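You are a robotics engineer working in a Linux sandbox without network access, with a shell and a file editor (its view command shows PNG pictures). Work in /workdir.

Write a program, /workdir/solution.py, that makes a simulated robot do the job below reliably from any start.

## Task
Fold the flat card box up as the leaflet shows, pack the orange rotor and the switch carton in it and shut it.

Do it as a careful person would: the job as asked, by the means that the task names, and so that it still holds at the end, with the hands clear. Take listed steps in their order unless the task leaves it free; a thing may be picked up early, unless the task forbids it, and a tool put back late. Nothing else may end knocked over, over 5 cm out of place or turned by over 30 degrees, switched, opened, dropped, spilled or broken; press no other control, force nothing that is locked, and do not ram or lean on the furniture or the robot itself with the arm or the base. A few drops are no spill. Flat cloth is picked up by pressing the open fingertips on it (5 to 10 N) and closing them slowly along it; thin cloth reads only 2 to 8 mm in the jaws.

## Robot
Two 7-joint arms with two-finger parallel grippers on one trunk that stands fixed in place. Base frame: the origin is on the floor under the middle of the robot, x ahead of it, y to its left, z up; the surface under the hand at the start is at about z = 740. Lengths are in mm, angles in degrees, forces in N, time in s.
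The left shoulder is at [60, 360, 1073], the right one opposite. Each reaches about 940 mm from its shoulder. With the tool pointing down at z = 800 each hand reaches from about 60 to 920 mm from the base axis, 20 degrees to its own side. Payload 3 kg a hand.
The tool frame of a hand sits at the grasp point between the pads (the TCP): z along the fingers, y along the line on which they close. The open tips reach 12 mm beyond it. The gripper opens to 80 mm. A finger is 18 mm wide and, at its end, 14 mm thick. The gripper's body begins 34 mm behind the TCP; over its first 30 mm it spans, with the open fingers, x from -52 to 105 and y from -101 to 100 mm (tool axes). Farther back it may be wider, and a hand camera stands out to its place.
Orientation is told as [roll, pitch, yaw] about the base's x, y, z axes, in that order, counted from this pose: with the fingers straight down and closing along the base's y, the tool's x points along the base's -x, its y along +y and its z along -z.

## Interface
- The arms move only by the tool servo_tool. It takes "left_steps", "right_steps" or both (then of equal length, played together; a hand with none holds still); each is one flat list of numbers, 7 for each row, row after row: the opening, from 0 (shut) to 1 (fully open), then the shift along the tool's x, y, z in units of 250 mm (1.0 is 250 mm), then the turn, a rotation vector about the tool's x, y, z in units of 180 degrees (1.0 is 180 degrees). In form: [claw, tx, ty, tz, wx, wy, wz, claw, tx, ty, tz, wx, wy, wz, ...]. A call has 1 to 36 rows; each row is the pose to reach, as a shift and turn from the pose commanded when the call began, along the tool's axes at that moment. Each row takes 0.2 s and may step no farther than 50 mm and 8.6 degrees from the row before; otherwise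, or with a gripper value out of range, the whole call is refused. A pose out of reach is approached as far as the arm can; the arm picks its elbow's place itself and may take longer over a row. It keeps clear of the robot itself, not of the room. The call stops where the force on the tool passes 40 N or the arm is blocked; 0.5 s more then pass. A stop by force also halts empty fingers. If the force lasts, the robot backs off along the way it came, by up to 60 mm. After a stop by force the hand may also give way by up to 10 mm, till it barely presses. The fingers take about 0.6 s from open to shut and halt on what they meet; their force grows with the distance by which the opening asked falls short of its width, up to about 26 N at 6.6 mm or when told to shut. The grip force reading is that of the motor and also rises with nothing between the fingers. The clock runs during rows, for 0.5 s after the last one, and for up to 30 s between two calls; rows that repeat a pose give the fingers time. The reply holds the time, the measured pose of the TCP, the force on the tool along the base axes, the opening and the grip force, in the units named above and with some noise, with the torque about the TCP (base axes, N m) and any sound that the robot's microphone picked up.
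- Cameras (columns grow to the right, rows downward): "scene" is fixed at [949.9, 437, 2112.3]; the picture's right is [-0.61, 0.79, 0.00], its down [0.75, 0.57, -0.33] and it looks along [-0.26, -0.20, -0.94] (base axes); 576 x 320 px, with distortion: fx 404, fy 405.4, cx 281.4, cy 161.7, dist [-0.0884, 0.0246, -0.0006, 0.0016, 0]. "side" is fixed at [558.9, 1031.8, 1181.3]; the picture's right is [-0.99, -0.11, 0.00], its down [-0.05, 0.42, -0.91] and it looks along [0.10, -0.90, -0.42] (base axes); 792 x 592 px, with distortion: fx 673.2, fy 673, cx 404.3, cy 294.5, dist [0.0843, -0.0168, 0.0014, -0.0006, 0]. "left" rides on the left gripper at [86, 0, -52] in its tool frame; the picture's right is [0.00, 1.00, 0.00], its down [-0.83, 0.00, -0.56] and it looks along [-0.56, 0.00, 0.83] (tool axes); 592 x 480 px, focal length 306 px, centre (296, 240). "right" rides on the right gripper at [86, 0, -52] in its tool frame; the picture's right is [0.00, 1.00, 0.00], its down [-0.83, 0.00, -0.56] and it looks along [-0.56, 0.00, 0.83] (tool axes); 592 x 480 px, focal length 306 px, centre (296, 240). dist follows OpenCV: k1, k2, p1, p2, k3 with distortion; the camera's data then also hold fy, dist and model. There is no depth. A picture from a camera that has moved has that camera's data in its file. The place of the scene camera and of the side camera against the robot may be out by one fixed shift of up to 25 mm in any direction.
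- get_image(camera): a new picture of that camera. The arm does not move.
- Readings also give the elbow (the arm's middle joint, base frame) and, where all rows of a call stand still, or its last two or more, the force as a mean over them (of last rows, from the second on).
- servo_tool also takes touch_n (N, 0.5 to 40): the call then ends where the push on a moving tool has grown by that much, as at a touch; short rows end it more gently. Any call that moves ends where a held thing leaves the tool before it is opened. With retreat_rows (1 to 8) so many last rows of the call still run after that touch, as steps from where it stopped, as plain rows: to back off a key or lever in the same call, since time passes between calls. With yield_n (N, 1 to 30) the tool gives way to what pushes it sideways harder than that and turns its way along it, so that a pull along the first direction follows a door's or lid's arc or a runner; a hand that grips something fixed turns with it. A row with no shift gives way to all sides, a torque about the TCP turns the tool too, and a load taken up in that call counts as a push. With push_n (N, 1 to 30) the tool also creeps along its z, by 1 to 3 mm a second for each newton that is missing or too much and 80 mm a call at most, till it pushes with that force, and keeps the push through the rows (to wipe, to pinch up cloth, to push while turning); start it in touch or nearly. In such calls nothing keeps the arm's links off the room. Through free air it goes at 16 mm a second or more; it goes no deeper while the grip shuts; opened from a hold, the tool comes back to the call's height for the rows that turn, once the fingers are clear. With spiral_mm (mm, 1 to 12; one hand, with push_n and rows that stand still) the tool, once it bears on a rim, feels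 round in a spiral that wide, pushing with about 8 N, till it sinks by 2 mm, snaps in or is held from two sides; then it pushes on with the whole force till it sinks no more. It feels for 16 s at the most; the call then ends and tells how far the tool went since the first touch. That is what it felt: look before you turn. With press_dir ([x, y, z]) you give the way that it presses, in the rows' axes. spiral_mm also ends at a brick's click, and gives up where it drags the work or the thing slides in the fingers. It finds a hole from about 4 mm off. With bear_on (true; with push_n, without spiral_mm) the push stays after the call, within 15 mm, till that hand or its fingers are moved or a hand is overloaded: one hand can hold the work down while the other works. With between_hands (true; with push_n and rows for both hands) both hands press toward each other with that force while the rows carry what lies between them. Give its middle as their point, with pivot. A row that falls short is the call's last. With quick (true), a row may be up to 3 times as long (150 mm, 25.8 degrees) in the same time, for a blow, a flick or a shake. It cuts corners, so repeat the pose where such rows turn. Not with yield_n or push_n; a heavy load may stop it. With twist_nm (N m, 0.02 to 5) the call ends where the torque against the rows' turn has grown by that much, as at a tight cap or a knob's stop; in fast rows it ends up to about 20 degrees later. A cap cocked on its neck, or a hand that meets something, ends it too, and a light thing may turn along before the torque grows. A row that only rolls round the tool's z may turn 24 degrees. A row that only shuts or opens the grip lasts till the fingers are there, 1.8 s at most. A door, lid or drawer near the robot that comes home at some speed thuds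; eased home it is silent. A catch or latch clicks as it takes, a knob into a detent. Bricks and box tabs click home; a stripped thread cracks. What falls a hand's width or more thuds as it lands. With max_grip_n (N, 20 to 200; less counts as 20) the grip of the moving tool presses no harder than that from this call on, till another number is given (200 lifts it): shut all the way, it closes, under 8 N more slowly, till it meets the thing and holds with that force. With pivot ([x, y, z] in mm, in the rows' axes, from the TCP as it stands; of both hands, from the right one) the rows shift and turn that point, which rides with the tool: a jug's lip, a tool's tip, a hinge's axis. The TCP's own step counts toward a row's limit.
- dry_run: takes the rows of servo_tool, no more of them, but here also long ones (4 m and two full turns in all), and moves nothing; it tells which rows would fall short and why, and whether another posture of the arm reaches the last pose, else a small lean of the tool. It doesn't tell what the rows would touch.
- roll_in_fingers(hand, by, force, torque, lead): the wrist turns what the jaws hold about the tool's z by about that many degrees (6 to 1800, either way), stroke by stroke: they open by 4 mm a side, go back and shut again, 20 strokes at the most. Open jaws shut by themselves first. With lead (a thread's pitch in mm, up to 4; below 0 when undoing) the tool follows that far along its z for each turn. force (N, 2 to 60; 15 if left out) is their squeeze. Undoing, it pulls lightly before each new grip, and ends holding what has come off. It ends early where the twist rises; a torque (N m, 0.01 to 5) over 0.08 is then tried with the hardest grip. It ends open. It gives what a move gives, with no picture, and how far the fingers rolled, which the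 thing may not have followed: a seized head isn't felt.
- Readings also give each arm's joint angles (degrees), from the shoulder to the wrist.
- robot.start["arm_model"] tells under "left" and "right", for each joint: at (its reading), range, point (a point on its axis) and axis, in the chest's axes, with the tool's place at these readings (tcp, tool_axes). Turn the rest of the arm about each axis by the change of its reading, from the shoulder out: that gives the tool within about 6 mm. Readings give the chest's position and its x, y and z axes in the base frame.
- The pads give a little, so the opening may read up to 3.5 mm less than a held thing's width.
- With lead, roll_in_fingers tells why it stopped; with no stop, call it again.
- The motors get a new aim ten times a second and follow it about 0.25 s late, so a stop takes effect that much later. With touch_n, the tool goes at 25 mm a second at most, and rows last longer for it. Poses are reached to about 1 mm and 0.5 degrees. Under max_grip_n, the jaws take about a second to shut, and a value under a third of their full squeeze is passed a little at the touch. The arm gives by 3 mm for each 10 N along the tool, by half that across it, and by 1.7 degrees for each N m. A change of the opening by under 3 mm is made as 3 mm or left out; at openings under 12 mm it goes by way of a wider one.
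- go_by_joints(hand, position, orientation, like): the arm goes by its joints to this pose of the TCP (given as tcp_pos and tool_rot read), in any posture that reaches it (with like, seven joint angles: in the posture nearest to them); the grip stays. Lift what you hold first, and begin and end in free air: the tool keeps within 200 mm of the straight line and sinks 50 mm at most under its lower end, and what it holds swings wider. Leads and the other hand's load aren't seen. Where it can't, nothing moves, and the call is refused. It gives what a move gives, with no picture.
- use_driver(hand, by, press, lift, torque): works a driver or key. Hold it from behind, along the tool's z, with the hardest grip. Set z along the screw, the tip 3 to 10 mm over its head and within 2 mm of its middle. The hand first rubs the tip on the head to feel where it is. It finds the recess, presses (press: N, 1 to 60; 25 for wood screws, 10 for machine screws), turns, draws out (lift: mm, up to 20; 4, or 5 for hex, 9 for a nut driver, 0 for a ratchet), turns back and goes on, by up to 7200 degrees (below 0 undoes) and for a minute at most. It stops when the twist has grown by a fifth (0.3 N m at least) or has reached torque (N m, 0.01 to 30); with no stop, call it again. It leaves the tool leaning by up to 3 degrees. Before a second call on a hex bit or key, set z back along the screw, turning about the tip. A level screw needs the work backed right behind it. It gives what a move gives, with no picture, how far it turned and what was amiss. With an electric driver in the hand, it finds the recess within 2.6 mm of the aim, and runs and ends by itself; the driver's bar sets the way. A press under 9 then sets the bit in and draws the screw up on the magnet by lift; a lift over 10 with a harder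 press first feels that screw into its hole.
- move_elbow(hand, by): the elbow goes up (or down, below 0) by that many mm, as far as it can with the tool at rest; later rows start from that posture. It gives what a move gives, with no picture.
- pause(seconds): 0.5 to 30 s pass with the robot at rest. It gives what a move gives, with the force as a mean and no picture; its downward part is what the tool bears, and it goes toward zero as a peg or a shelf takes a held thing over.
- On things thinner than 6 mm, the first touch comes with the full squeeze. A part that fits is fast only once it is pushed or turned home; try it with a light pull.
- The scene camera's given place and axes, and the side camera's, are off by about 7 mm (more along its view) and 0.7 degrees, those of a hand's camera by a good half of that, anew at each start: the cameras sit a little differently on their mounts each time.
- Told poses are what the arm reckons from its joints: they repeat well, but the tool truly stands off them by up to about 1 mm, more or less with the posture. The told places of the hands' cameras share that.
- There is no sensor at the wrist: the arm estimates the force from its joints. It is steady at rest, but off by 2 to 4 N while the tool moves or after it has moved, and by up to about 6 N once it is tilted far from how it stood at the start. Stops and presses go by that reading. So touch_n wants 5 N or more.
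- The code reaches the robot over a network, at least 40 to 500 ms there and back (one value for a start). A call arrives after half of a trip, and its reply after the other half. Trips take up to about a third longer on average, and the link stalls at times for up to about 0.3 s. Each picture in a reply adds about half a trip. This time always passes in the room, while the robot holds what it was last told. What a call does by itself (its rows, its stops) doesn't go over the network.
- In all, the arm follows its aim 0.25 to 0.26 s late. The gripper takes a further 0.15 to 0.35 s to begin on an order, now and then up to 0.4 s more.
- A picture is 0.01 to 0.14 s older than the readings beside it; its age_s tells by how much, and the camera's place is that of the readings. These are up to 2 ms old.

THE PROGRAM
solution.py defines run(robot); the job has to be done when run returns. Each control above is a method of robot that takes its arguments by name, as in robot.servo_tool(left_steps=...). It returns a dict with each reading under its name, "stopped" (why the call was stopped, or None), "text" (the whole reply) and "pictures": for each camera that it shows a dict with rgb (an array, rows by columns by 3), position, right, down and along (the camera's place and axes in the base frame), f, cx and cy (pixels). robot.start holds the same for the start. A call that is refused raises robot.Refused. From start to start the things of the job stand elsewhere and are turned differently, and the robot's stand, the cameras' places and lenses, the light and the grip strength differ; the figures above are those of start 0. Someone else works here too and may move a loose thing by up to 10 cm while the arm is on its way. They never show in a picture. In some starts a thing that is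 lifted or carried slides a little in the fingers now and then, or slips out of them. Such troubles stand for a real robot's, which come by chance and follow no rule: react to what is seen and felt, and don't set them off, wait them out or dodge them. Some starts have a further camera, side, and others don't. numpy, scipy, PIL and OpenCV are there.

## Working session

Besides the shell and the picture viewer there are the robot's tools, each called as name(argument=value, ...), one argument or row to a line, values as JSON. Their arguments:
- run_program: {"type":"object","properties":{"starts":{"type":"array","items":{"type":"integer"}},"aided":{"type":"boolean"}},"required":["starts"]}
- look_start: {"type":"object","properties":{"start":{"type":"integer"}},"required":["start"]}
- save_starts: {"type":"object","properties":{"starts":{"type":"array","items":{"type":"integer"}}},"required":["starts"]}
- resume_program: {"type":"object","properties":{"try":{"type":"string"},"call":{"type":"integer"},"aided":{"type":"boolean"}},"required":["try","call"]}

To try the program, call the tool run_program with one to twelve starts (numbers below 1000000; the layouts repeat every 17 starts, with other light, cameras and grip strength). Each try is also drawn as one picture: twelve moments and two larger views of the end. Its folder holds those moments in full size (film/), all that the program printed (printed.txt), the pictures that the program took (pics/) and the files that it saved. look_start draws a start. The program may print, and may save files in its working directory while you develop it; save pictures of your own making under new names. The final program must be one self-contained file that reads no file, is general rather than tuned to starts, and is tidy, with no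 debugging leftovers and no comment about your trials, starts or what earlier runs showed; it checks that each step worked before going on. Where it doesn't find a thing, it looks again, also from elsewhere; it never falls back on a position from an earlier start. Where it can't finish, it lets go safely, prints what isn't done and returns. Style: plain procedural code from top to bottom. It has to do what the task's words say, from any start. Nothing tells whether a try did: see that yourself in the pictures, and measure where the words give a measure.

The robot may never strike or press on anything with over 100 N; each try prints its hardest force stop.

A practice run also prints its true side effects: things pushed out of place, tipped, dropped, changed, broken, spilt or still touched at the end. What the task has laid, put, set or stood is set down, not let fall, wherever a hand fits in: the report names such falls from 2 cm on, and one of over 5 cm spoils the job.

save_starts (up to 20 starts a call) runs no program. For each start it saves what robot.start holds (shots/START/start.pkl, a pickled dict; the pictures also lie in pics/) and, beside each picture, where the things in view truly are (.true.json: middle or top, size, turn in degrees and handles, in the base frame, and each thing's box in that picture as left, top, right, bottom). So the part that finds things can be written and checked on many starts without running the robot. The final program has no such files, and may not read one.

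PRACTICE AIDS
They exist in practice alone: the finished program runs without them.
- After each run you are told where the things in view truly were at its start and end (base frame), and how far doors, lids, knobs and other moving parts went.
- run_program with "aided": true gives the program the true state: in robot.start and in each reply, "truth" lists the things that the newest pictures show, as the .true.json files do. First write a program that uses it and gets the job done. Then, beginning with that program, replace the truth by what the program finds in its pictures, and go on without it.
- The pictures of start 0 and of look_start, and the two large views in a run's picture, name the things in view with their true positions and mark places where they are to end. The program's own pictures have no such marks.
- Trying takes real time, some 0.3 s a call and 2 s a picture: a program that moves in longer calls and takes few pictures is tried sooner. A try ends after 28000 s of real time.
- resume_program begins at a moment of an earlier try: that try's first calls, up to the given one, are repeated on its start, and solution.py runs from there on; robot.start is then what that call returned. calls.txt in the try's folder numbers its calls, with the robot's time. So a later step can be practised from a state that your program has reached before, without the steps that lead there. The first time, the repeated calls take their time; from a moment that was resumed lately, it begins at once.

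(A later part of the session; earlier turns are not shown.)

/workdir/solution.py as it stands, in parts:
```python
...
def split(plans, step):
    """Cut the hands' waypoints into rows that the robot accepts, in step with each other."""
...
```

```bash
cd /workdir; dev/RR 106_start79 1 22; dev/S 106
```

```text
z15 w13.0 R -1 -82 15.1 F 1 -1 0 w13 | -1 -1 y1 Ns=88 Fs=88 NF=90 FF=90 NB=92 FB=89 fw=90 wt=70 iw=109
z15 w7.5 R 0 -82 15.2 F 0 -1 0 w9 | -1 0 y1 iw=110
 >> heard: click, click
z4 w7.5 R 0 -81 11.7 F -2 -6 16 w9 | -1 1 y1 wt=81 iw=100
z9 w9.4 R 0 -82 11.7 F 3 -4 6 w10 | -1 1 y1 wt=82 iw=98
z15 w16.0 R -1 -82 15.0 F 3 -2 1 w16 | -1 1 y1 
z-1 w16.0 R 0 -80 10.5 F -5 -6 26 w16 | -1 1 y1 Ns=89 Fs=89 wt=89 iw=90
== foldiandlockifrontwall box 472 179 1.5 e 0.6 0.7 0.3 Ns=87/89 Fs=89/89 NF=85/90 FF=85/90 NB=92/92 FB=88/89 fw=88/90 wt=83/
rocked R -1 169 11.2 F 1 1 0 w50 | 0 0 y1 
hold R -2 170 6.9 F -1 -6 19 w50 | 0 0 y1 
 table 0.8 sag -0.5 L 0 364 0.7 F -1 2 2 R -2 170 6.9 F -1 -4 19 w50 | 0 0 y1 
 creep d0 z-0.5 L 0 360 0.7 F -1 6 1 R -2 170 6.9 F -2 -4 19 w50 | 0 0 y1 
 creep d-2 z-0.5 L 0 360 0.7 F -1 8 1 R -2 170 6.9 F -2 -4 19 w50 | 0 0 y1 
 creep d-4 z-0.5 L 0 360 0.9 F 0 12 0 R -2 170 6.9 F -2 -5 19 w50 | 0 0 y1 
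a30 L 0 354 23.6 F -2 10 1 R -2 170 6.9 F -2 -5 20 w50 | 0 0 y1 flap=31
top L 0 330 35.8 F 0 3 -2 R -2 170 6.9 F -2 -5 19 w50 | 0 0 y1 flap=73
== liftiflap box 472 179 1.5 e 0.6 0.4 0.2 NF=90/90 FF=90/90 wt=90/89 iw=90/90 flap=33/36 
anchor R -1 -79 62.9 F 4 3 20 | 0 0 y1 
gathered L(1 2 0) R -1 -79 62.9 F 4 3 20 | 0 0 y1 flap=69
pinch L(2 2 1) R -1 -79 62.9 F 4 3 20 | 0 0 y1 
# 106_start79 box 472 179 1.5 e 0.6 0.7 0.3 Ns=87/89 Fs=89/89 NF=85/90 FF=85/90 NB=92/92 FB=88/89 fw=88/90 wt=83/89 iw=106/90 
JOLT stopped in row 3 (right hand): the force on the tool passed its limit at 40 N (t
shuttlid #470 box 468 174 1.0 e -0.7 1.2 0.2 bw=90/88 lid=90/93 flap=123/87 
```

run_program(
  starts=[84,85,86,87,88,89],
)

```text
start 84: the program ran to its end; ended at 848 s after 464 calls; force stops 0; side effects: none; picture: runs/107_start84/film.png
truly, at the start (base frame, mm): flat card box middle [535.0, 155.0, 741.0], turned 7.0 degrees; orange rotor middle [711.0, -176.0, 749.0], turned 26.0 degrees; flat card box inside top [535.0, 157.0, 743.0], turned 7.0 degrees; switch carton middle [505.0, -109.0, 749.0], turned -24.0 degrees; flat card box inner wall middle [557.0, -16.0, 741.0], turned to -0.0 degrees (shut 90.0, open 0.0); flat card box back wall middle [521.0, 267.0, 741.0], turned to -0.0 degrees (shut 90.0, open 0.0); flat card box wall top middle [553.0, 13.0, 741.0], turned to -0.0 degrees (shut 90.0, open 0.0); flat card box left back ear middle [404.0, 252.0, 741.0], turned to 0.0 degrees (shut 90.0, open 0.0); flat card box left side middle [418.0, 140.0, 741.0], turned to 0.0 degrees (shut 90.0, open 0.0); flat card box front wall middle [549.0, 42.0, 741.0], turned to -0.0 degrees (shut 90.0, open 0.0); flat card box lid middle [508.0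, 374.0, 741.0], turned to 0.0 degrees (shut 90.0, open 0.0); flat card box left lid wing middle [400.0, 364.0, 741.0], turned to 0.0 degrees (shut 90.0, open 0.0); flat card box right back ear middle [638.0, 281.0, 741.0], turned to 0.0 degrees (shut 90.0, open 0.0); flat card box right front ear middle [666.0, 58.0, 741.0], turned to -0.0 degrees (shut 90.0, open 0.0); flat card box right side middle [652.0, 170.0, 741.0], turned to 0.0 degrees (shut 90.0, open 0.0); flat card box left front ear middle [432.0, 28.0, 741.0], turned to -0.0 degrees (shut 90.0, open 0.0)
truly, at the end (base frame, mm): flat card box middle [492.0, 160.0, 741.0], turned 1.0 degrees; orange rotor middle [529.0, 192.0, 752.0], turned 136.0 degrees; flat card box inside top [492.0, 162.0, 743.0], turned 1.0 degrees; switch carton middle [451.0, 137.0, 752.0], turned 91.0 degrees; flat card box wall top middle [493.0, 77.0, 795.0], turned to 89.3 degrees (shut 90.0, open 0.0); flat card box lid flap middle [493.0, 85.0, 773.0], turned to 87.5 degrees (shut 90.0, open 0.0); flat card box front wall middle [493.0, 73.0, 768.0], turned to 89.5 degrees (shut 90.0, open 0.0); flat card box inner wall middle [493.0, 81.0, 768.0], turned to 89.9 degrees (shut 90.0, open 0.0); flat card box left front ear middle [430.0, 76.0, 768.0], turned to 89.6 degrees (shut 90.0, open 0.0); flat card box right front ear middle [555.0, 77.0, 768.0], turned to 89.6 degrees (shut 90.0, open 0.0); flat card box lid middle [492.0, 167.0, 795.0], turned to 92.2 degrees (shut 90.0, open 0.0); flat card box left lid wing middle [405.0, 163.0, 774.0], turned to 88.9 degrees (shut 90.0, open 0.0); flat card box right lid wing middle [579.0, 165.0, 774.0], turned to 89.7 degrees (shut 90.0, open 0.0); flat card box left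 side middle [400.0, 159.0, 768.0], turned to 89.3 degrees (shut 90.0, open 0.0); flat card box right side middle [584.0, 161.0, 768.0], turned to 89.3 degrees (shut 90.0, open 0.0); flat card box back wall middle [491.0, 248.0, 768.0], turned to 87.6 degrees (shut 90.0, open 0.0)
truly, parts that move: flat card box inner wall turns from 90 (shut) to 0 (open) degrees: -0 at the start, -0 to 107.6 on the way, 89.9 at the end; flat card box back wall turns from 90 (shut) to 0 (open) degrees: -0 at the start, -0.2 to 90.5 on the way, 87.6 at the end; flat card box wall top turns from 90 (shut) to 0 (open) degrees: -0 at the start, -0.2 to 97.5 on the way, 89.3 at the end; flat card box left back ear turns from 90 (shut) to 0 (open) degrees: 0 at the start, -2.2 to 171.7 on the way, 89.5 at the end; flat card box left side turns from 90 (shut) to 0 (open) degrees: 0 at the start, -0.5 to 136.1 on the way, 89.3 at the end; flat card box front wall turns from 90 (shut) to 0 (open) degrees: -0 at the start, -0.4 to 90.5 on the way, 89.5 at the end; flat card box lid turns from 90 (shut) to 0 (open) degrees: 0 at the start, -1.1 to 92.2 on the way, 92.2 at the end; flat card box left lid wing turns from 90 (shut) to 0 (open) degrees: 0 at the start, -0.2 to 167.5 on the way, 88.9 at the end
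The box is folded, packed and shut.

start 85: the program ran to its end; ended at 902 s after 490 calls; force stops 1, the hardest at 40 N; side effects: none; picture: runs/107_start85/film.png
truly, at the start (base frame, mm): flat card box middle [639.0, 216.0, 741.0], turned 23.0 degrees; orange rotor middle [727.0, -183.0, 749.0], turned 5.0 degrees; flat card box inside top [639.0, 217.0, 743.0], turned 23.0 degrees; switch carton middle [779.0, -59.0, 749.0], turned 52.0 degrees; flat card box lid middle [553.0, 420.0, 741.0], turned to -0.0 degrees (shut 90.0, open 0.0); flat card box back wall middle [595.0, 320.0, 741.0], turned to -0.0 degrees (shut 90.0, open 0.0); flat card box left lid wing middle [453.0, 381.0, 741.0], turned to 0.0 degrees (shut 90.0, open 0.0); flat card box left back ear middle [487.0, 273.0, 741.0], turned to 0.0 degrees (shut 90.0, open 0.0); flat card box left front ear middle [574.0, 66.0, 741.0], turned to -0.0 degrees (shut 90.0, open 0.0); flat card box right lid wing middle [651.0, 465.0, 741.0], turned to 0.0 degrees (shut 90.0, open 0.0); flat card box lid flap middle [513.0, 515.0, 741.0], turned to 0.0 degrees (shut 90.0, open 0.0); flat card box right back ear middle [704.0, 365.0, 741.0], turned to 0.0 degrees (shut 90.0, open 0.0); flat card box left side middle [530.0, 170.0, 741.0], turned to 0.0 degrees (shut 90.0, open 0.0); flat card box inner wall middle [706.0, 57.0, 741.0], turned to -0.0 degrees (shut 90.0, open 0.0); flat card box wall top middle [695.0, 84.0, 741.0], turned to -0.0 degrees (shut 90.0, open 0.0); flat card box right side middle [748.0, 262.0, 741.0], turned to -0.0 degrees (shut 90.0, open 0.0)
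truly, at the end (base frame, mm): flat card box middle [591.0, 87.0, 741.0], turned -1.0 degrees; orange rotor middle [629.0, 115.0, 752.0], turned 43.0 degrees; flat card box inside top [591.0, 89.0, 743.0], turned -1.0 degrees; switch carton middle [550.0, 62.0, 752.0], turned 89.0 degrees; flat card box wall top middle [590.0, 4.0, 795.0], turned to 88.3 degrees (shut 90.0, open 0.0); flat card box lid flap middle [590.0, 12.0, 774.0], turned to 87.7 degrees (shut 90.0, open 0.0); flat card box front wall middle [590.0, 1.0, 768.0], turned to 89.5 degrees (shut 90.0, open 0.0); flat card box inner wall middle [590.0, 8.0, 769.0], turned to 91.0 degrees (shut 90.0, open 0.0); flat card box right front ear middle [652.0, 3.0, 768.0], turned to 89.6 degrees (shut 90.0, open 0.0); flat card box left front ear middle [527.0, 5.0, 768.0], turned to 89.6 degrees (shut 90.0, open 0.0); flat card box lid middle [591.0, 95.0, 795.0], turned to 91.9 degrees (shut 90.0, open 0.0); flat card box right lid wing middle [679.0, 90.0, 775.0], turned to 89.0 degrees (shut 90.0, open 0.0); flat card box left lid wing middle [504.0, 92.0, 775.0], turned to 88.6 degrees (shut 90.0, open 0.0); flat card box right side middle [683.0, 86.0, 768.0], turned to 89.2 degrees (shut 90.0, open 0.0); flat card box left side middle [499.0, 89.0, 768.0], turned to 89.2 degrees (shut 90.0, open 0.0); flat card box back wall middle [592.0, 175.0, 768.0], turned to 87.6 degrees (shut 90.0, open 0.0)
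truly, parts that move: flat card box lid turns from 90 (shut) to 0 (open) degrees: -0 at the start, -1 to 91.9 on the way, 91.9 at the end; flat card box back wall turns from 90 (shut) to 0 (open) degrees: -0 at the start, -0.1 to 90.5 on the way, 87.6 at the end; flat card box left lid wing turns from 90 (shut) to 0 (open) degrees: 0 at the start, -0.1 to 166.3 on the way, 88.6 at the end; flat card box left back ear turns from 90 (shut) to 0 (open) degrees: 0 at the start, -2.4 to 169.3 on the way, 89.5 at the end; flat card box left front ear turns from 90 (shut) to 0 (open) degrees: -0 at the start, -2.4 to 163.8 on the way, 89.6 at the end; flat card box right lid wing turns from 90 (shut) to 0 (open) degrees: 0 at the start, 0 to 167.5 on the way, 89 at the end; flat card box lid flap turns from 90 (shut) to 0 (open) degrees: 0 at the start, 0 to 109.2 on the way, 87.7 at the end; flat card box right back ear turns from 90 (shut) to 0 (open) degrees: 0 at the start, -1 to 170.1 on the way, 89.5 at the end
packing the rotor: the rotor is not in the fingers
The box is folded, packed and shut.

start 86: the program ran to its end; ended at 792 s after 452 calls; force stops 0; side effects: none; picture: runs/107_start86/film.png
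truly, at the start (base frame, mm): flat card box middle [599.0, 76.0, 741.0], turned 0.0 degrees; orange rotor middle [602.0, -228.0, 749.0], turned -91.0 degrees; flat card box inside top [599.0, 77.0, 743.0], turned 0.0 degrees; switch carton middle [424.0, -190.0, 749.0], turned -151.0 degrees; flat card box back wall middle [600.0, 189.0, 741.0], turned to -0.0 degrees (shut 90.0, open 0.0); flat card box right back ear middle [718.0, 188.0, 741.0], turned to 0.0 degrees (shut 90.0, open 0.0); flat card box lid middle [600.0, 297.0, 741.0], turned to 0.0 degrees (shut 90.0, open 0.0); flat card box left back ear middle [482.0, 189.0, 741.0], turned to 0.0 degrees (shut 90.0, open 0.0); flat card box right side middle [717.0, 75.0, 741.0], turned to 0.0 degrees (shut 90.0, open 0.0); flat card box right lid wing middle [708.0, 300.0, 741.0], turned to 0.0 degrees (shut 90.0, open 0.0); flat card box left side middle [481.0, 76.0, 741.0], turned to 0.0 degrees (shut 90.0, open 0.0); flat card box left lid wing middle [493.0, 301.0, 741.0], turned to 0.0 degrees (shut 90.0, open 0.0); flat card box inner wall middle [598.0, -97.0, 741.0], turned to -0.0 degrees (shut 90.0, open 0.0); leaflet middle [882.0, 253.0, 873.0], turned -81.0 degrees; flat card box wall top middle [599.0, -68.0, 741.0], turned to -0.0 degrees (shut 90.0, open 0.0); flat card box front wall middle [599.0, -38.0, 741.0], turned to -0.0 degrees (shut 90.0, open 0.0)
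truly, at the end (base frame, mm): flat card box middle [468.0, 170.0, 741.0], turned 1.0 degrees; orange rotor middle [505.0, 200.0, 752.0], turned -45.0 degrees; flat card box inside top [468.0, 172.0, 743.0], turned 1.0 degrees; switch carton middle [429.0, 143.0, 752.0], turned -89.0 degrees; flat card box wall top middle [469.0, 87.0, 795.0], turned to 89.1 degrees (shut 90.0, open 0.0); flat card box lid flap middle [469.0, 95.0, 774.0], turned to 87.8 degrees (shut 90.0, open 0.0); flat card box front wall middle [469.0, 83.0, 768.0], turned to 89.5 degrees (shut 90.0, open 0.0); flat card box inner wall middle [469.0, 91.0, 769.0], turned to 90.2 degrees (shut 90.0, open 0.0); flat card box right front ear middle [532.0, 87.0, 768.0], turned to 89.6 degrees (shut 90.0, open 0.0); flat card box left front ear middle [407.0, 86.0, 768.0], turned to 89.6 degrees (shut 90.0, open 0.0); flat card box lid middle [468.0, 177.0, 795.0], turned to 91.8 degrees (shut 90.0, open 0.0); flat card box right lid wing middle [555.0, 175.0, 775.0], turned to 89.7 degrees (shut 90.0, open 0.0); flat card box left lid wing middle [381.0, 173.0, 775.0], turned to 88.5 degrees (shut 90.0, open 0.0); flat card box right side middle [560.0, 171.0, 768.0], turned to 89.2 degrees (shut 90.0, open 0.0); flat card box left side middle [376.0, 169.0, 768.0], turned to 89.2 degrees (shut 90.0, open 0.0); flat card box back wall middle [467.0, 258.0, 768.0], turned to 87.6 degrees (shut 90.0, open 0.0)
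truly, parts that move: flat card box back wall turns from 90 (shut) to 0 (open) degrees: -0 at the start, -0.3 to 90.5 on the way, 87.6 at the end; flat card box right back ear turns from 90 (shut) to 0 (open) degrees: 0 at the start, -1.4 to 172 on the way, 89.5 at the end; flat card box lid turns from 90 (shut) to 0 (open) degrees: 0 at the start, -1 to 91.8 on the way, 91.8 at the end; flat card box left back ear turns from 90 (shut) to 0 (open) degrees: 0 at the start, -2.3 to 169.4 on the way, 89.5 at the end; flat card box right side turns from 90 (shut) to 0 (open) degrees: 0 at the start, 0 to 135.4 on the way, 89.2 at the end; flat card box right lid wing turns from 90 (shut) to 0 (open) degrees: 0 at the start, 0 to 169.2 on the way, 89.7 at the end; flat card box left side turns from 90 (shut) to 0 (open) degrees: 0 at the start, 0 to 136.2 on the way, 89.2 at the end; flat card box left lid wing turns from 90 (shut) to 0 (open) degrees: 0 at the start, 0 to 166.9 on the way, 88.5 at the end
The box is folded, packed and shut.

start 87: the program ran to its end; ended at 860 s after 470 calls; force stops 0; side effects: none; picture: runs/107_start87/film.png
truly, at the start (base frame, mm): flat card box middle [634.0, 163.0, 741.0], turned -19.0 degrees; orange rotor middle [766.0, -55.0, 749.0], turned -87.0 degrees; flat card box inside top [635.0, 164.0, 743.0], turned -19.0 degrees; switch carton middle [793.0, -183.0, 749.0], turned 155.0 degrees; flat card box left side middle [523.0, 202.0, 741.0], turned to 0.0 degrees (shut 90.0, open 0.0); flat card box left front ear middle [486.0, 96.0, 741.0], turned to -0.0 degrees (shut 90.0, open 0.0); flat card box left back ear middle [561.0, 308.0, 741.0], turned to 0.0 degrees (shut 90.0, open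 0.0); flat card box front wall middle [597.0, 56.0, 741.0], turned to -0.0 degrees (shut 90.0, open 0.0); flat card box back wall middle [672.0, 269.0, 741.0], turned to -0.0 degrees (shut 90.0, open 0.0); flat card box wall top middle [587.0, 28.0, 741.0], turned to -0.0 degrees (shut 90.0, open 0.0); flat card box inner wall middle [577.0, 0.0, 741.0], turned to -0.0 degrees (shut 90.0, open 0.0); flat card box right side middle [746.0, 123.0, 741.0], turned to 0.0 degrees (shut 90.0, open 0.0); flat card box left lid wing middle [608.0, 410.0, 741.0], turned to 0.0 degrees (shut 90.0, open 0.0); flat card box right front ear middle [708.0, 17.0, 741.0], turned to -0.0 degrees (shut 90.0, open 0.0); flat card box right back ear middle [783.0, 229.0, 741.0], turned to 0.0 degrees (shut 90.0, open 0.0); flat card box lid middle [708.0, 371.0, 741.0], turned to 0.0 degrees (shut 90.0, open 0.0)
truly, at the end (base frame, mm): flat card box middle [547.0, 128.0, 741.0], turned -1.0 degrees; orange rotor middle [585.0, 157.0, 752.0], turned -47.0 degrees; flat card box inside top [547.0, 130.0, 743.0], turned -1.0 degrees; switch carton middle [506.0, 104.0, 752.0], turned -92.0 degrees; flat card box wall top middle [545.0, 44.0, 795.0], turned to 88.1 degrees (shut 90.0, open 0.0); flat card box lid flap middle [545.0, 53.0, 775.0], turned to 88.1 degrees (shut 90.0, open 0.0); flat card box front wall middle [545.0, 41.0, 768.0], turned to 89.5 degrees (shut 90.0, open 0.0); flat card box inner wall middle [545.0, 48.0, 769.0], turned to 91.1 degrees (shut 90.0, open 0.0); flat card box left front ear middle [482.0, 46.0, 768.0], turned to 89.6 degrees (shut 90.0, open 0.0); flat card box right front ear middle [608.0, 43.0, 768.0], turned to 89.6 degrees (shut 90.0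, open 0.0); flat card box lid middle [547.0, 135.0, 796.0], turned to 91.5 degrees (shut 90.0, open 0.0); flat card box left lid wing middle [459.0, 133.0, 775.0], turned to 88.4 degrees (shut 90.0, open 0.0); flat card box right lid wing middle [634.0, 129.0, 775.0], turned to 88.8 degrees (shut 90.0, open 0.0); flat card box left side middle [455.0, 130.0, 768.0], turned to 89.2 degrees (shut 90.0, open 0.0); flat card box right side middle [639.0, 126.0, 768.0], turned to 89.2 degrees (shut 90.0, open 0.0); flat card box back wall middle [549.0, 216.0, 768.0], turned to 87.5 degrees (shut 90.0, open 0.0)
truly, parts that move: flat card box left side turns from 90 (shut) to 0 (open) degrees: 0 at the start, -0.2 to 135.6 on the way, 89.2 at the end; flat card box left front ear turns from 90 (shut) to 0 (open) degrees: -0 at the start, -1.5 to 160.8 on the way, 89.6 at the end; flat card box left back ear turns from 90 (shut) to 0 (open) degrees: 0 at the start, -1.5 to 168.7 on the way, 89.5 at the end; flat card box front wall turns from 90 (shut) to 0 (open) degrees: -0 at the start, -0 to 90.5 on the way, 89.5 at the end; flat card box back wall turns from 90 (shut) to 0 (open) degrees: -0 at the start, -0.2 to 90.5 on the way, 87.5 at the end; flat card box wall top turns from 90 (shut) to 0 (open) degrees: -0 at the start, -0.2 to 98.4 on the way, 88.1 at the end; flat card box inner wall turns from 90 (shut) to 0 (open) degrees: -0 at the start, -0 to 108.4 on the way, 91.1 at the end; flat card box right side turns from 90 (shut) to 0 (open) degrees: 0 at the start, 0 to 135.1 on the way, 89.2 at the end
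The box is folded, packed and shut.

start 88: the program ran to its end; ended at 952 s after 520 calls; force stops 0; side effects: none; picture: runs/107_start88/film.png
truly, at the start (base frame, mm): flat card box middle [665.0, 266.0, 741.0], turned -4.0 degrees; orange rotor middle [864.0, -49.0, 749.0], turned -44.0 degrees; flat card box inside top [665.0, 267.0, 743.0], turned -4.0 degrees; switch carton middle [631.0, -103.0, 749.0], turned 140.0 degrees; flat card box left side middle [547.0, 275.0, 741.0], turned to 0.0 degrees (shut 90.0, open 0.0); flat card box left back ear middle [555.0, 387.0, 741.0], turned to 0.0 degrees (shut 90.0, open 0.0); flat card box left front ear middle [538.0, 162.0, 741.0], turned to -0.0 degrees (shut 90.0, open 0.0); flat card box back wall middle [673.0, 379.0, 741.0], turned to -0.0 degrees (shut 90.0, open 0.0); flat card box left lid wing middle [574.0, 498.0, 741.0], turned to 0.0 degrees (shut 90.0, open 0.0); flat card box front wall middle [656.0, 153.0, 741.0], turned to -0.0 degrees (shut 90.0, open 0.0); flat card box wall top middle [654.0, 123.0, 741.0], turned to -0.0 degrees (shut 90.0, open 0.0); flat card box inner wall middle [651.0, 93.0, 741.0], turned to -0.0 degrees (shut 90.0, open 0.0); flat card box lid middle [681.0, 486.0, 741.0], turned to 0.0 degrees (shut 90.0, open 0.0); flat card box right side middle [782.0, 257.0, 741.0], turned to 0.0 degrees (shut 90.0, open 0.0); flat card box right back ear middle [791.0, 369.0, 741.0], turned to 0.0 degrees (shut 90.0, open 0.0); flat card box right front ear middle [774.0, 144.0, 741.0], turned to -0.0 degrees (shut 90.0, open 0.0)
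truly, at the end (base frame, mm): flat card box middle [594.0, 86.0, 741.0], turned -1.0 degrees; orange rotor middle [632.0, 115.0, 752.0], turned 44.0 degrees; flat card box inside top [594.0, 88.0, 743.0], turned -1.0 degrees; switch carton middle [554.0, 63.0, 752.0], turned -91.0 degrees; flat card box wall top middle [593.0, 2.0, 795.0], turned to 88.2 degrees (shut 90.0, open 0.0); flat card box lid flap middle [593.0, 11.0, 772.0], turned to 87.5 degrees (shut 90.0, open 0.0); flat card box front wall middle [593.0, -1.0, 768.0], turned to 89.5 degrees (shut 90.0, open 0.0); flat card box inner wall middle [593.0, 6.0, 769.0], turned to 91.0 degrees (shut 90.0, open 0.0); flat card box left front ear middle [530.0, 4.0, 768.0], turned to 89.6 degrees (shut 90.0, open 0.0); flat card box right front ear middle [655.0, 1.0, 768.0], turned to 89.6 degrees (shut 90.0, open 0.0); flat card box lid middle [595.0, 93.0, 794.0], turned to 92.3 degrees (shut 90.0, open 0.0); flat card box left lid wing middle [507.0, 91.0, 774.0], turned to 88.8 degrees (shut 90.0, open 0.0); flat card box right lid wing middle [681.0, 88.0, 774.0], turned to 90.0 degrees (shut 90.0, open 0.0); flat card box left side middle [503.0, 88.0, 768.0], turned to 89.3 degrees (shut 90.0, open 0.0); flat card box right side middle [686.0, 84.0, 768.0], turned to 89.3 degrees (shut 90.0, open 0.0); flat card box back wall middle [596.0, 174.0, 768.0], turned to 87.8 degrees (shut 90.0, open 0.0)
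truly, parts that move: flat card box left side turns from 90 (shut) to 0 (open) degrees: 0 at the start, -0.1 to 136.1 on the way, 89.3 at the end; flat card box left back ear turns from 90 (shut) to 0 (open) degrees: 0 at the start, -2.2 to 168.1 on the way, 89.7 at the end; flat card box left front ear turns from 90 (shut) to 0 (open) degrees: -0 at the start, -2.1 to 162.4 on the way, 89.6 at the end; flat card box back wall turns from 90 (shut) to 0 (open) degrees: -0 at the start, -0.4 to 90.5 on the way, 87.8 at the end; flat card box left lid wing turns from 90 (shut) to 0 (open) degrees: 0 at the start, -0.9 to 167.1 on the way, 88.8 at the end; flat card box front wall turns from 90 (shut) to 0 (open) degrees: -0 at the start, -0 to 90.5 on the way, 89.5 at the end; flat card box wall top turns from 90 (shut) to 0 (open) degrees: -0 at the start, -0.2 to 98.5 on the way, 88.2 at the end; flat card box inner wall turns from 90 (shut) to 0 (open) degrees: -0 at the start, -0 to 108.6 on the way, 91 at the end
packing the rotor: the rotor lies too far away
The box is folded, packed and shut.

start 89: the program ran to its end; ended at 870 s after 446 calls; force stops 0; side effects: none; picture: runs/107_start89/film.png
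truly, at the start (base frame, mm): flat card box middle [605.0, 74.0, 741.0], turned -17.0 degrees; orange rotor middle [829.0, -150.0, 749.0], turned 31.0 degrees; flat card box inside top [606.0, 76.0, 743.0], turned -17.0 degrees; switch carton middle [594.0, -194.0, 749.0], turned -22.0 degrees; flat card box left back ear middle [525.0, 216.0, 741.0], turned to 0.0 degrees (shut 90.0, open 0.0); flat card box back wall middle [638.0, 182.0, 741.0], turned to -0.0 degrees (shut 90.0, open 0.0); flat card box left lid wing middle [567.0, 320.0, 741.0], turned to 0.0 degrees (shut 90.0, open 0.0); flat card box left side middle [492.0, 108.0, 741.0], turned to 0.0 degrees (shut 90.0, open 0.0); flat card box lid middle [669.0, 286.0, 741.0], turned to 0.0 degrees (shut 90.0, open 0.0); flat card box inner wall middle [555.0, -91.0, 741.0], turned to -0.0 degrees (shut 90.0, open 0.0); flat card box wall top middle [564.0, -63.0, 741.0], turned to -0.0 degrees (shut 90.0, open 0.0); flat card box front wall middle [572.0, -34.0, 741.0], turned to -0.0 degrees (shut 90.0, open 0.0); flat card box left front ear middle [460.0, 1.0, 741.0], turned to -0.0 degrees (shut 90.0, open 0.0); flat card box right back ear middle [751.0, 147.0, 741.0], turned to 0.0 degrees (shut 90.0, open 0.0); flat card box lid flap middle [700.0, 385.0, 741.0], turned to 0.0 degrees (shut 90.0, open 0.0); flat card box right lid wing middle [773.0, 258.0, 741.0], turned to 0.0 degrees (shut 90.0, open 0.0)
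truly, at the end (base frame, mm): flat card box middle [496.0, 159.0, 741.0], turned 1.0 degrees; orange rotor middle [532.0, 189.0, 752.0], turned 137.0 degrees; flat card box inside top [496.0, 161.0, 743.0], turned 1.0 degrees; switch carton middle [456.0, 135.0, 752.0], turned 91.0 degrees; flat card box wall top middle [498.0, 75.0, 795.0], turned to 89.6 degrees (shut 90.0, open 0.0); flat card box lid flap middle [498.0, 84.0, 772.0], turned to 87.6 degrees (shut 90.0, open 0.0); flat card box front wall middle [498.0, 72.0, 768.0], turned to 89.5 degrees (shut 90.0, open 0.0); flat card box inner wall middle [498.0, 79.0, 768.0], turned to 89.6 degrees (shut 90.0, open 0.0); flat card box left front ear middle [435.0, 74.0, 768.0], turned to 89.6 degrees (shut 90.0, open 0.0); flat card box right front ear middle [560.0, 77.0, 768.0], turned to 89.6 degrees (shut 90.0, open 0.0); flat card box lid middle [496.0, 166.0, 794.0], turned to 92.2 degrees (shut 90.0, open 0.0); flat card box left lid wing middle [409.0, 160.0, 774.0], turned to 89.6 degrees (shut 90.0, open 0.0); flat card box right lid wing middle [583.0, 164.0, 774.0], turned to 90.3 degrees (shut 90.0, open 0.0); flat card box left side middle [404.0, 157.0, 768.0], turned to 89.3 degrees (shut 90.0, open 0.0); flat card box right side middle [588.0, 161.0, 768.0], turned to 89.3 degrees (shut 90.0, open 0.0); flat card box back wall middle [494.0, 246.0, 768.0], turned to 87.9 degrees (shut 90.0, open 0.0)
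truly, parts that move: flat card box left back ear turns from 90 (shut) to 0 (open) degrees: 0 at the start, -1.9 to 169.4 on the way, 89.5 at the end; flat card box back wall turns from 90 (shut) to 0 (open) degrees: -0 at the start, -0.2 to 90.5 on the way, 87.9 at the end; flat card box left lid wing turns from 90 (shut) to 0 (open) degrees: 0 at the start, 0 to 167.8 on the way, 89.6 at the end; flat card box left side turns from 90 (shut) to 0 (open) degrees: 0 at the start, -0.2 to 135.9 on the way, 89.3 at the end; flat card box lid turns from 90 (shut) to 0 (open) degrees: 0 at the start, -1 to 92.2 on the way, 92.2 at the end; flat card box inner wall turns from 90 (shut) to 0 (open) degrees: -0 at the start, -0 to 107.6 on the way, 89.6 at the end; flat card box wall top turns from 90 (shut) to 0 (open) degrees: -0 at the start, -0.2 to 98.1 on the way, 89.6 at the end; flat card box front wall turns from 90 (shut) to 0 (open) degrees: -0 at the start, -0 to 90.5 on the way, 89.5 at the end
The box is folded, packed and shut.
```

```bash
cd /workdir; dev/S 107; grep -B6 -A3 "limit at" runs/107_start85/detail.txt | cut -c1-150; grep -B5 -A3 "limit at" runs/106_start79/detail.txt | cut -c1-150
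```

```text
# 107_start84 box 532 156 7.2 rotor 704 -170 71 carton 501 -105 156 edge 388
TOUCH
shuttlid #464 box 490 160 0.3 bw=91 lid=88 flap=70 
# 107_start85 box 638 224 22.8 rotor 722 -183 50 carton 774 -60 52 edge 500
JOLT stopped in row 3 (right hand): the force on the tool passed its limit at 40 N (t
TROUBLE packing the rotor the rotor is not in the fingers
TOUCH
shuttlid #490 box 590 93 -0.7 bw=94 lid=84 
# 107_start86 box 598 74 0.0 rotor 598 -229 45 carton 421 -192 29 edge 352
shuttlid #452 box 468 176 1.0 bw=96 lid=83 flap=66 
# 107_start87 box 638 160 -19.8 rotor 762 -57 48 carton 792 -184 156 edge 456
shuttlid #470 box 546 127 -1.4 bw=90 lid=88 flap=124 
# 107_start88 box 668 268 -5.4 rotor 858 -46 2 carton 631 -102 139 edge 504
TROUBLE packing the rotor the rotor lies too far away
shuttlid #520 box 593 91 -1.4 bw=93 lid=87 
# 107_start89 box 606 78 -16.8 rotor 824 -147 77 carton 592 -191 158 edge 404
shuttlid #446 box 494 161 1.0 bw=91 lid=89 flap=96 
 creep d0 z-0.7 #361 t=652 L -144 260 2.9 F -1 1 0 R 0 171 5.2 F -4 -6 17 w50 sw3/15 
 creep d-2 z-0.7 #362 t=654 L -143 261 2.1 F -6 2 1 R 0 171 5.3 F -3 -5 17 w50 sw3/15 
 creep d-4 z-0.7 #363 t=655 L -142 262 2.1 F -8 3 1 R 0 171 5.3 F -1 -5 16 w50 sw2/15 
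 creep d-6 z-0.7 #364 t=656 L -141 262 2.2 F -10 3 2 R 1 171 5.3 F 0 -4 16 w50 sw2/15 
 creep d-8 z-0.7 #365 t=658 L -140 262 2.0 F -12 4 4 R 2 171 5.5 F 3 -3 15 w50 sw2/15 
a30 #366 t=661 L -134 262 22.4 F -8 3 -3 R 3 171 6.3 F 5 -3 15 w50 sw1/15 
   >> stopped in row 3 (right hand): the force on the tool passed its limit at 40 N 
top #372 t=674 L -62 262 13.4 F 2 0 6 R 3 171 5.5 F 4 -1 15 w49 sw1/15 
let #377 t=683 R 0 139 136.5 F 0 0 0 w50 sw-1/14 
pushed #378 t=687 R 0 25 88.7 F 0 -2 0 w50 sw-1/7 
 creep d0 z-0.9 #357 t=646 L -145 261 2.5 F -3 0 1 R -1 169 6.9 F 0 -6 19 w50 sw2/21 | -1 8 y2 t25 
 creep d-2 z-0.9 #358 t=647 L -144 261 2.5 F -7 1 1 R -1 170 6.7 F 2 -4 19 w50 sw2/21 | -1 8 y2 t25 
 creep d-4 z-0.9 #359 t=648 L -142 262 2.6 F -9 2 1 R 0 170 6.8 F 3 -3 19 w50 sw2/21 | 0 8 y1 t25 
 creep d-6 z-0.9 #360 t=650 L -141 262 2.6 F -11 4 2 R 1 170 6.8 F 4 -2 18 w50 sw2/21 | 0 8 y1 t25 
a30 #361 t=652 L -135 262 23.3 F -8 4 -1 R 2 170 7.2 F 6 -2 18 w50 sw1/21 | 1 8 y1 t25 lid=1 Nw=23
   >> stopped in row 3 (right hand): the force on the tool passed its limit at 40 N 
top #367 t=665 L -63 262 13.3 F 2 -1 6 R 2 171 6.9 F 5 1 17 w50 sw2/21 | 0 9 y1 t25 lid=0 Nw=167
let #372 t=674 R 0 139 137.2 F 4 1 0 w50 sw-0/19 | -2 -1 y1 bw=27 Nw=89
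pushed #373 t=678 R 0 25 90.3 F 2 0 2 w50 sw-0/13 | -2 -1 y1 
```

View /workdir/runs/107_start85/film.png

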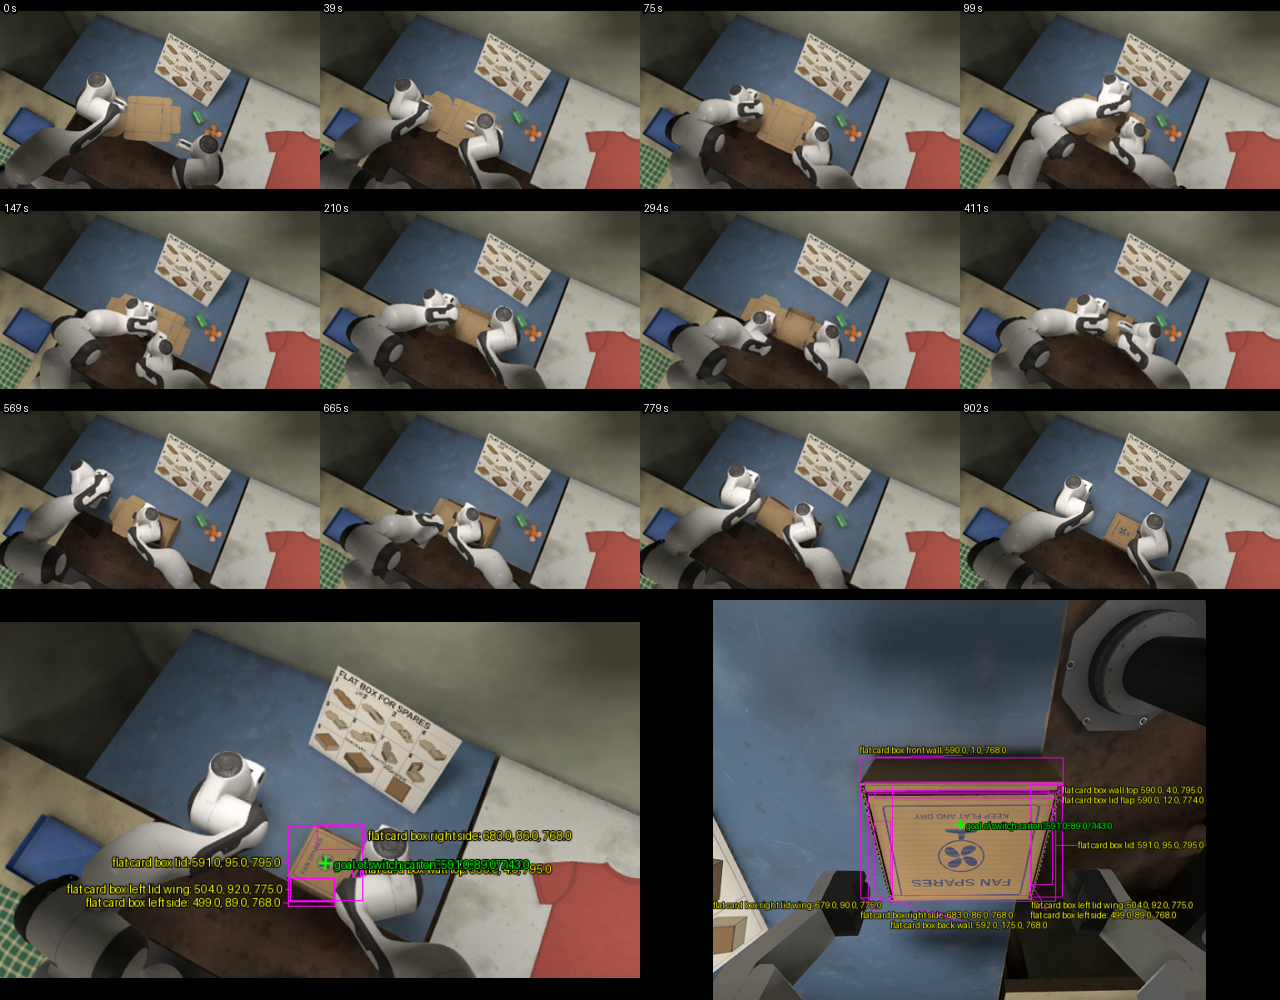

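```bash
cd /workdir; dev/R 107_start85 1 400 150 | sed -n '/== foldiflap/,/== packicarto/p'; dev/R 107_start88 1 400 150 | sed -n '/== foldiflap/,/== packirotor/p'; grep -A8 "^foldiflap" runs/107_start88/log.txt
```

```text
== foldiflap #405 box 591 91 -0.8 flap=61 
down rotor #410 R 138 -271 10.7 F 0 -1 0 w62 
grip ff 0 #411 R 138 -271 10.7 F 0 -1 0 
trouble #414 R 138 -271 137.2 F 0 -1 0 w80 
home out -5 #417 
== packirotor #419 box 591 90 -0.8 
down rotor #424 R 84 -264 10.7 F 1 -1 0 w62 
grip ff 20 #425 R 84 -264 10.9 F 1 -1 0 w27 
carry #427 R 84 -264 82.9 F 0 -1 0 w27 
carry #428 R 37 30 82.4 F 0 -2 0 w27 
carry #429 R 37 31 38.8 F -1 -1 0 w27 
 >> stopped in row 11 (right hand): the force on the tool changed by as much as was asked; the commanded pose now lies on the row's line, as far along
touch #430 R 37 31 13.8 F 0 -1 1 w27 
set #431 R 37 30 14.8 F 0 -1 0 w27 
released #432 R 37 30 14.7 F 0 -1 0 w34 
home out -5 #435 
== packirotor #437 box 591 91 -0.8 
down carton #444 R 175 -175 5.0 F -1 -1 1 w70 
grip ff 18 #445 R 175 -175 5.2 F -1 -1 1 w44 
carry #447 R 175 -175 75.9 F 0 -1 -2 w44 
carry #448 R -40 -23 77.0 F 2 -1 -2 w44 
carry #449 R -40 -23 33.2 F 0 -1 0 w44 
set #450 R -40 -23 9.3 F 0 -1 -1 w44 
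released #451 R -40 -23 9.4 F 0 -1 -1 w51 
home out -4 #454 
== packicarto #456 box 591 91 -0.9 
== foldiflap #409 box 595 90 -0.8 flap=62 
on top #413 R 280 -131 23.5 F 3 -1 4 
drawn #414 R 229 -151 23.6 F 3 0 5 
home out -4 #426 
home out -4 #428 
== drawirotorneare #430 box 595 91 -0.8 rotor 811 -69 2 carton 675 -145 135
trouble #433 R 220 -158 75.3 F 1 0 1 w62 
home out -3 #436 
== packirotor #438 box 595 90 -0.8 
foldiflap #409 t=748 box 595 90 -0.8 flap=62 
drawirotorneare #430 t=779 box 595 91 -0.8 rotor 811 -69 2 carton 675 -145 135
TROUBLE packing the rotor the rotor lies too far away
packirotor #438 t=791 box 595 90 -0.8 
drawirotorneare #450 t=810 box 595 91 -0.8 rotor 763 -87 0 carton 676 -149 137
packirotor #467 t=841 box 595 90 -0.9 
inside rotor 38 33 90 [0. 0.]
packicarto #486 t=876 box 593 90 -1.1 
inside carton -41 -21 89 [0. 0.]
```

```bash
cd /workdir; cp -r src dev/src_bak_107; ./mk vision final; wc -l solution.py; python3 - <<'E'
import ast,re,collections
s=open('/workdir/solution.py').read(); t=ast.parse(s)
loads=collections.Counter(n.id for n in ast.walk(t) if isinstance(n,ast.Name) and isinstance(n.ctx,ast.Load))
for n in t.body:
    if isinstance(n,ast.FunctionDef) and not loads[n.name]: print('unused func',n.name)
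    if isinstance(n,ast.Assign):
        for x in ast.walk(n.targets[0]):
            if isinstance(x,ast.Name) and not loads[x.id]: print('unused',x.id)
import builtins
defined={n.name for n in t.body if isinstance(n,(ast.FunctionDef,ast.ClassDef))}|{x.id for n in ast.walk(t) if isinstance(n,ast.Name) and isinstance(n.ctx,ast.Store) for x in [n]}|{a.arg for n in ast.walk(t) if isinstance(n,ast.arguments) for a in n.args+n.kwonlyargs+([n.kwarg] if n.kwarg else [])}|{n.name for n in ast.walk(t) if isinstance(n,(ast.FunctionDef,ast.ExceptHandler))}|set(dir(builtins))|{'np','cv2','re','itertools','Rotation'}
print('undefined',set(loads)-defined)
for f in ast.walk(t):
    if isinstance(f,ast.FunctionDef):
        L={n.id for n in ast.walk(f) if isinstance(n,ast.Name) and isinstance(n.ctx,ast.Load)}
        St={n.id for n in ast.walk(f) if isinstance(n,ast.Name) and isinstance(n.ctx,ast.Store)}|{a.arg for a in f.args.args}
        if St-L-{'_'}: print(f.name,St-L-{'_'})
print(max(map(len,s.split('\n'))), [ (i+1,len(l)) for i,l in enumerate(s.split('\n')) if len(l)>135])
print(re.findall(r'.*(?:#dev|undent|log\(\'|\bst\(|stage\(|RESUME|open\().*',s))
E
grep -n "#" solution.py | cut -c1-170
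```

```text
1517 solution.py
unused func run
undefined set()
136 [(1190, 136)]
[]
19:DOWN = np.diag([-1.0, 1.0, -1.0])   # fingers down, closing along V
20:TIP = (0, 0, 12)                    # points of the tool: between the fingertips,
21:HEEL = (9, 0, 12)                   # the tips' edge on the camera's side
22:TOE = (-9, 0, 12)                   # and their edge on the other side
23:ELBOW_OUT = [-50, 22, 60, 138, -25, 45, -62]    # a posture of the left arm that leaves room for the right
25:S = {}                              # what is known of the robot and the box
36:# ---------------------------------------------------------------- geometry
92:# ---------------------------------------------------------------- moving
177:                go(**idle, jolts=0)     # a stop takes the push off both hands
270:# ---------------------------------------------------------------- the shape of the box
343:# The model is one vector: the box's x, y and yaw, its creases' angles, and how each hand's camera sits on its mount.
367:# ---------------------------------------------------------------- pictures
382:    clear = (rows - centre[1] < 0.26 * picture['f']) | (np.abs(columns - centre[0]) < 0.31 * picture['f'])    # of the fingers
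384:    shade = np.maximum(np.log(200) - light - red, 0)    # card looks redder in the shade
558:    # A raised lid's angle is easily traded against the box's place, so try places on either side.
626:# ---------------------------------------------------------------- looking
732:# ---------------------------------------------------------------- steps
801:    dig = 0.2 if outward @ U < 0 else 0.8     # a tip that slides away from the robot jams if it presses
988:    shift('left', [0, 0, 2], hold=1)    # the inner wall needs the sides to give a little
1010:                except Trouble:     # the tabs stand on the floor, beside their slots
1078:        rest, bite = 9, max(4, -d - 3)      # the lid may have slid away under the push
1209:        return pose([0, v, max(z, 52)], along(-min(48, 177 - a)), tip, width)   # any lower, and the gripper's body meets the table
1241:        if angle('lid') > 33 or angle('back wall') < 12:    # swung from there, its wings would land on the back ears
1247:        back = position + S['axes'] @ (12 * V)      # the back wall leans out a little
1285:# ---------------------------------------------------------------- the rotor and the carton
1287:# For each item: the turn after which it looks the same, the jaws' opening and the tips' height to grip it,
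1288:# its spot in the box, the height of its top, and how far from the middle of that it can be slid by.
1320:        rot = leaning(top, np.degrees(np.arctan2(-way[1], -way[0])), 42, HEEL)      # any more, and the camera meets the table
1343:    pressed = top - (2.5 + 3 * np.linalg.norm(rot[:2, 2])) * Z      # the arm gives more when it leans out
1381:    for touch in (9, 10, 11):       # the force reading is rough, so a touch counts only if it comes again
1437:    heights = (height + 72, height + 28, max(9.5, height + 3))      # any lower, and the gripper's body rests on the walls
```

```bash
cd /workdir; grep -H -i "not in the fingers\|thud" runs/*/printed.txt runs/*/log.txt 2>/dev/null | cut -c1-140 | sort -u | head -30; grep -il "fell\|dropp" runs/*/*.txt | head; for f in $(grep -l "not in the fingers" runs/*/log.txt); do d=$(dirname $f); echo "# $d"; grep -B4 "^trouble" $d/detail.txt | grep -E "^(grip|carry|   >>|trouble)" | sed -E 's/ t=[0-9]+//; s/sw[-0-9\/]+ //' | cut -c1-110 | tail -5; done
```

```text
runs/058_start9/log.txt:TROUBLE moving the rotor aside the rotor is not in the fingers
runs/058_start9/printed.txt:moving the rotor aside: the rotor is not in the fingers
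runs/065_start22/log.txt:TROUBLE moving the carton aside the carton is not in the fingers
runs/065_start22/printed.txt:moving the carton aside: the carton is not in the fingers
runs/065_start38/log.txt:TROUBLE packing the rotor the rotor is not in the fingers
runs/065_start38/printed.txt:packing the rotor: the rotor is not in the fingers
runs/080_start56/log.txt:TROUBLE packing the rotor the rotor is not in the fingers
runs/080_start56/printed.txt:packing the rotor: the rotor is not in the fingers
runs/080_start61/log.txt:TROUBLE packing the carton the carton is not in the fingers
runs/080_start61/printed.txt:packing the carton: the carton is not in the fingers
runs/092_start63/log.txt:TROUBLE packing the rotor the rotor is not in the fingers
runs/092_start63/printed.txt:packing the rotor: the rotor is not in the fingers
runs/092_start70/log.txt:TROUBLE packing the rotor the rotor is not in the fingers
runs/092_start70/printed.txt:packing the rotor: the rotor is not in the fingers
runs/107_start85/log.txt:TROUBLE packing the rotor the rotor is not in the fingers
runs/107_start85/printed.txt:packing the rotor: the rotor is not in the fingers
# runs/058_start9
trouble #41 R 330 -275 21.2 F 0 -2 4 | 0 0 y-1 
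   >> right hand out of reach, approached as far as the arm can: row 1 (row 1: the arm is stretched; short by 
trouble #50 R 341 -279 61.2 F 0 0 0 w65 | 0 0 y-1 
   >> right hand out of reach, approached as far as the arm can: row 1 (row 1: the arm is stretched; short by 
trouble #59 R 341 -277 62.7 F 1 -1 0 w67 | 0 0 y-1 
# runs/065_start22
grip ff 15 #71 R 7 -272 4.9 F 0 1 0 
trouble #71 R 7 -272 4.9 F 0 1 0 
# runs/065_start38
grip ff 0 #334 R 327 -305 12.1 F 1 2 3 
trouble #334 R 327 -305 12.1 F 1 2 3 
# runs/080_start56
carry #491 R 161 -180 83.9 F -1 2 0 w27 
carry #492 R 34 29 84.3 F -2 1 -1 w27 
carry #493 R 34 28 41.0 F -2 0 0 w6 
   >> stopped in row 1 (right hand): the held thing left the tool
trouble #497 R 34 28 138.3 F -2 2 -1 w80 
# runs/080_start61
carry #371 R 153 -439 76.4 F 0 0 -1 w44 
   >> stopped in row 19 (right hand): the held thing left the tool
carry #373 R -42 -18 77.1 F 1 0 1 
trouble #385 
# runs/092_start63
grip ff 17 #418 R 210 -235 12.7 F 2 0 0 w27 
   >> stopped in row 4 (right hand): the held thing left the tool
carry #422 R 210 -235 83.3 F 0 0 0 
trouble #425 R 210 -236 137.5 F 1 -1 -1 w80 
# runs/092_start70
trouble #256 L 0 145 97.5 F 1 1 0 w52 R 1 -81 10.4 F -1 0 1 w16 
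carry #400 R 221 -200 84.1 F -1 1 -2 w27 
   >> stopped in row 12 (right hand): the held thing left the tool
carry #403 R 34 28 83.1 F 0 -1 0 
trouble #419 
# runs/107_start85
grip ff 0 #411 R 138 -271 10.7 F 0 -1 0 
trouble #414 R 138 -271 137.2 F 0 -1 0 w80 
```

```bash
cd /workdir; tail -9 runs/092_start70/log.txt | cut -c1-120; tail -9 runs/080_start61/log.txt | cut -c1-120; tail -7 runs/080_start56/log.txt | cut -c1-120; dev/R 092_start70 1 500 140 | grep -A12 "carry #400"
```

```text
foldiflap #356 t=591 box 549 148 0.2 flap=54 
raisibackwall #373 t=622 box 549 147 0.2 bw=23 
packicarto #390 t=655 box 545 148 -0.5 
inside carton -42 -17 90 [0. 0.]
TROUBLE packing the rotor the rotor is not in the fingers
packirotor #424 t=701 box 545 148 -0.5 
packirotor #443 t=735 box 545 148 -0.5 
inside rotor 35 32 89 [0. 0.]
shuttlid #478 t=808 box 545 144 -0.5 bw=89 lid=90 flap=68 
foldiflap #346 t=620 box 461 177 0.9 flap=55 
raisibackwall #363 t=655 box 461 176 0.8 bw=22 flap=46 
TROUBLE packing the carton the carton is not in the fingers
packicarto #390 t=698 box 461 176 0.8 
packicarto #407 t=726 box 456 177 0.0 
inside carton -41 -18 89 [0. 0.]
packirotor #426 t=760 box 456 178 -0.1 
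inside rotor 34 29 90 [0. 0.]
shuttlid #460 t=836 box 456 174 -0.2 bw=91 lid=87 flap=67 
raisibackwall #464 t=912 box 599 92 0.5 bw=24 
packicarto #481 t=945 box 596 92 0.0 
inside carton -42 -16 90 [0. 0.]
TROUBLE packing the rotor the rotor is not in the fingers
packirotor #502 t=979 box 595 92 -0.0 
inside rotor 34 30 0 [0. 0.]
shuttlid #536 t=1060 box 595 94 0.6 bw=94 lid=85 flap=60 
carry #400 R 221 -200 84.1 F -1 1 -2 w27 
 >> stopped in row 12 (right hand): the held thing left the tool
carry #403 R 34 28 83.1 F 0 -1 0 
home out 3 #419 
trouble #419 
home out 3 #422 
== packirotor #424 box 545 148 -0.5 
down rotor #431 R 142 -58 11.3 F -1 1 0 w62 
grip ff 17 #432 R 142 -58 11.5 F -1 1 -1 w27 
carry #434 R 142 -58 82.6 F 1 0 -1 w27 
carry #435 R 34 28 83.9 F 1 0 1 w27 
carry #436 R 34 28 40.0 F -1 -1 0 w27 
set #437 R 33 28 14.6 F 0 1 0 w27 
```

```bash
cd /workdir; cp solution.py dev/final_107.py; printf 'def run(robot):\n    robot.pause(seconds=1)\n' > solution.py
```

```text
(no output)
```

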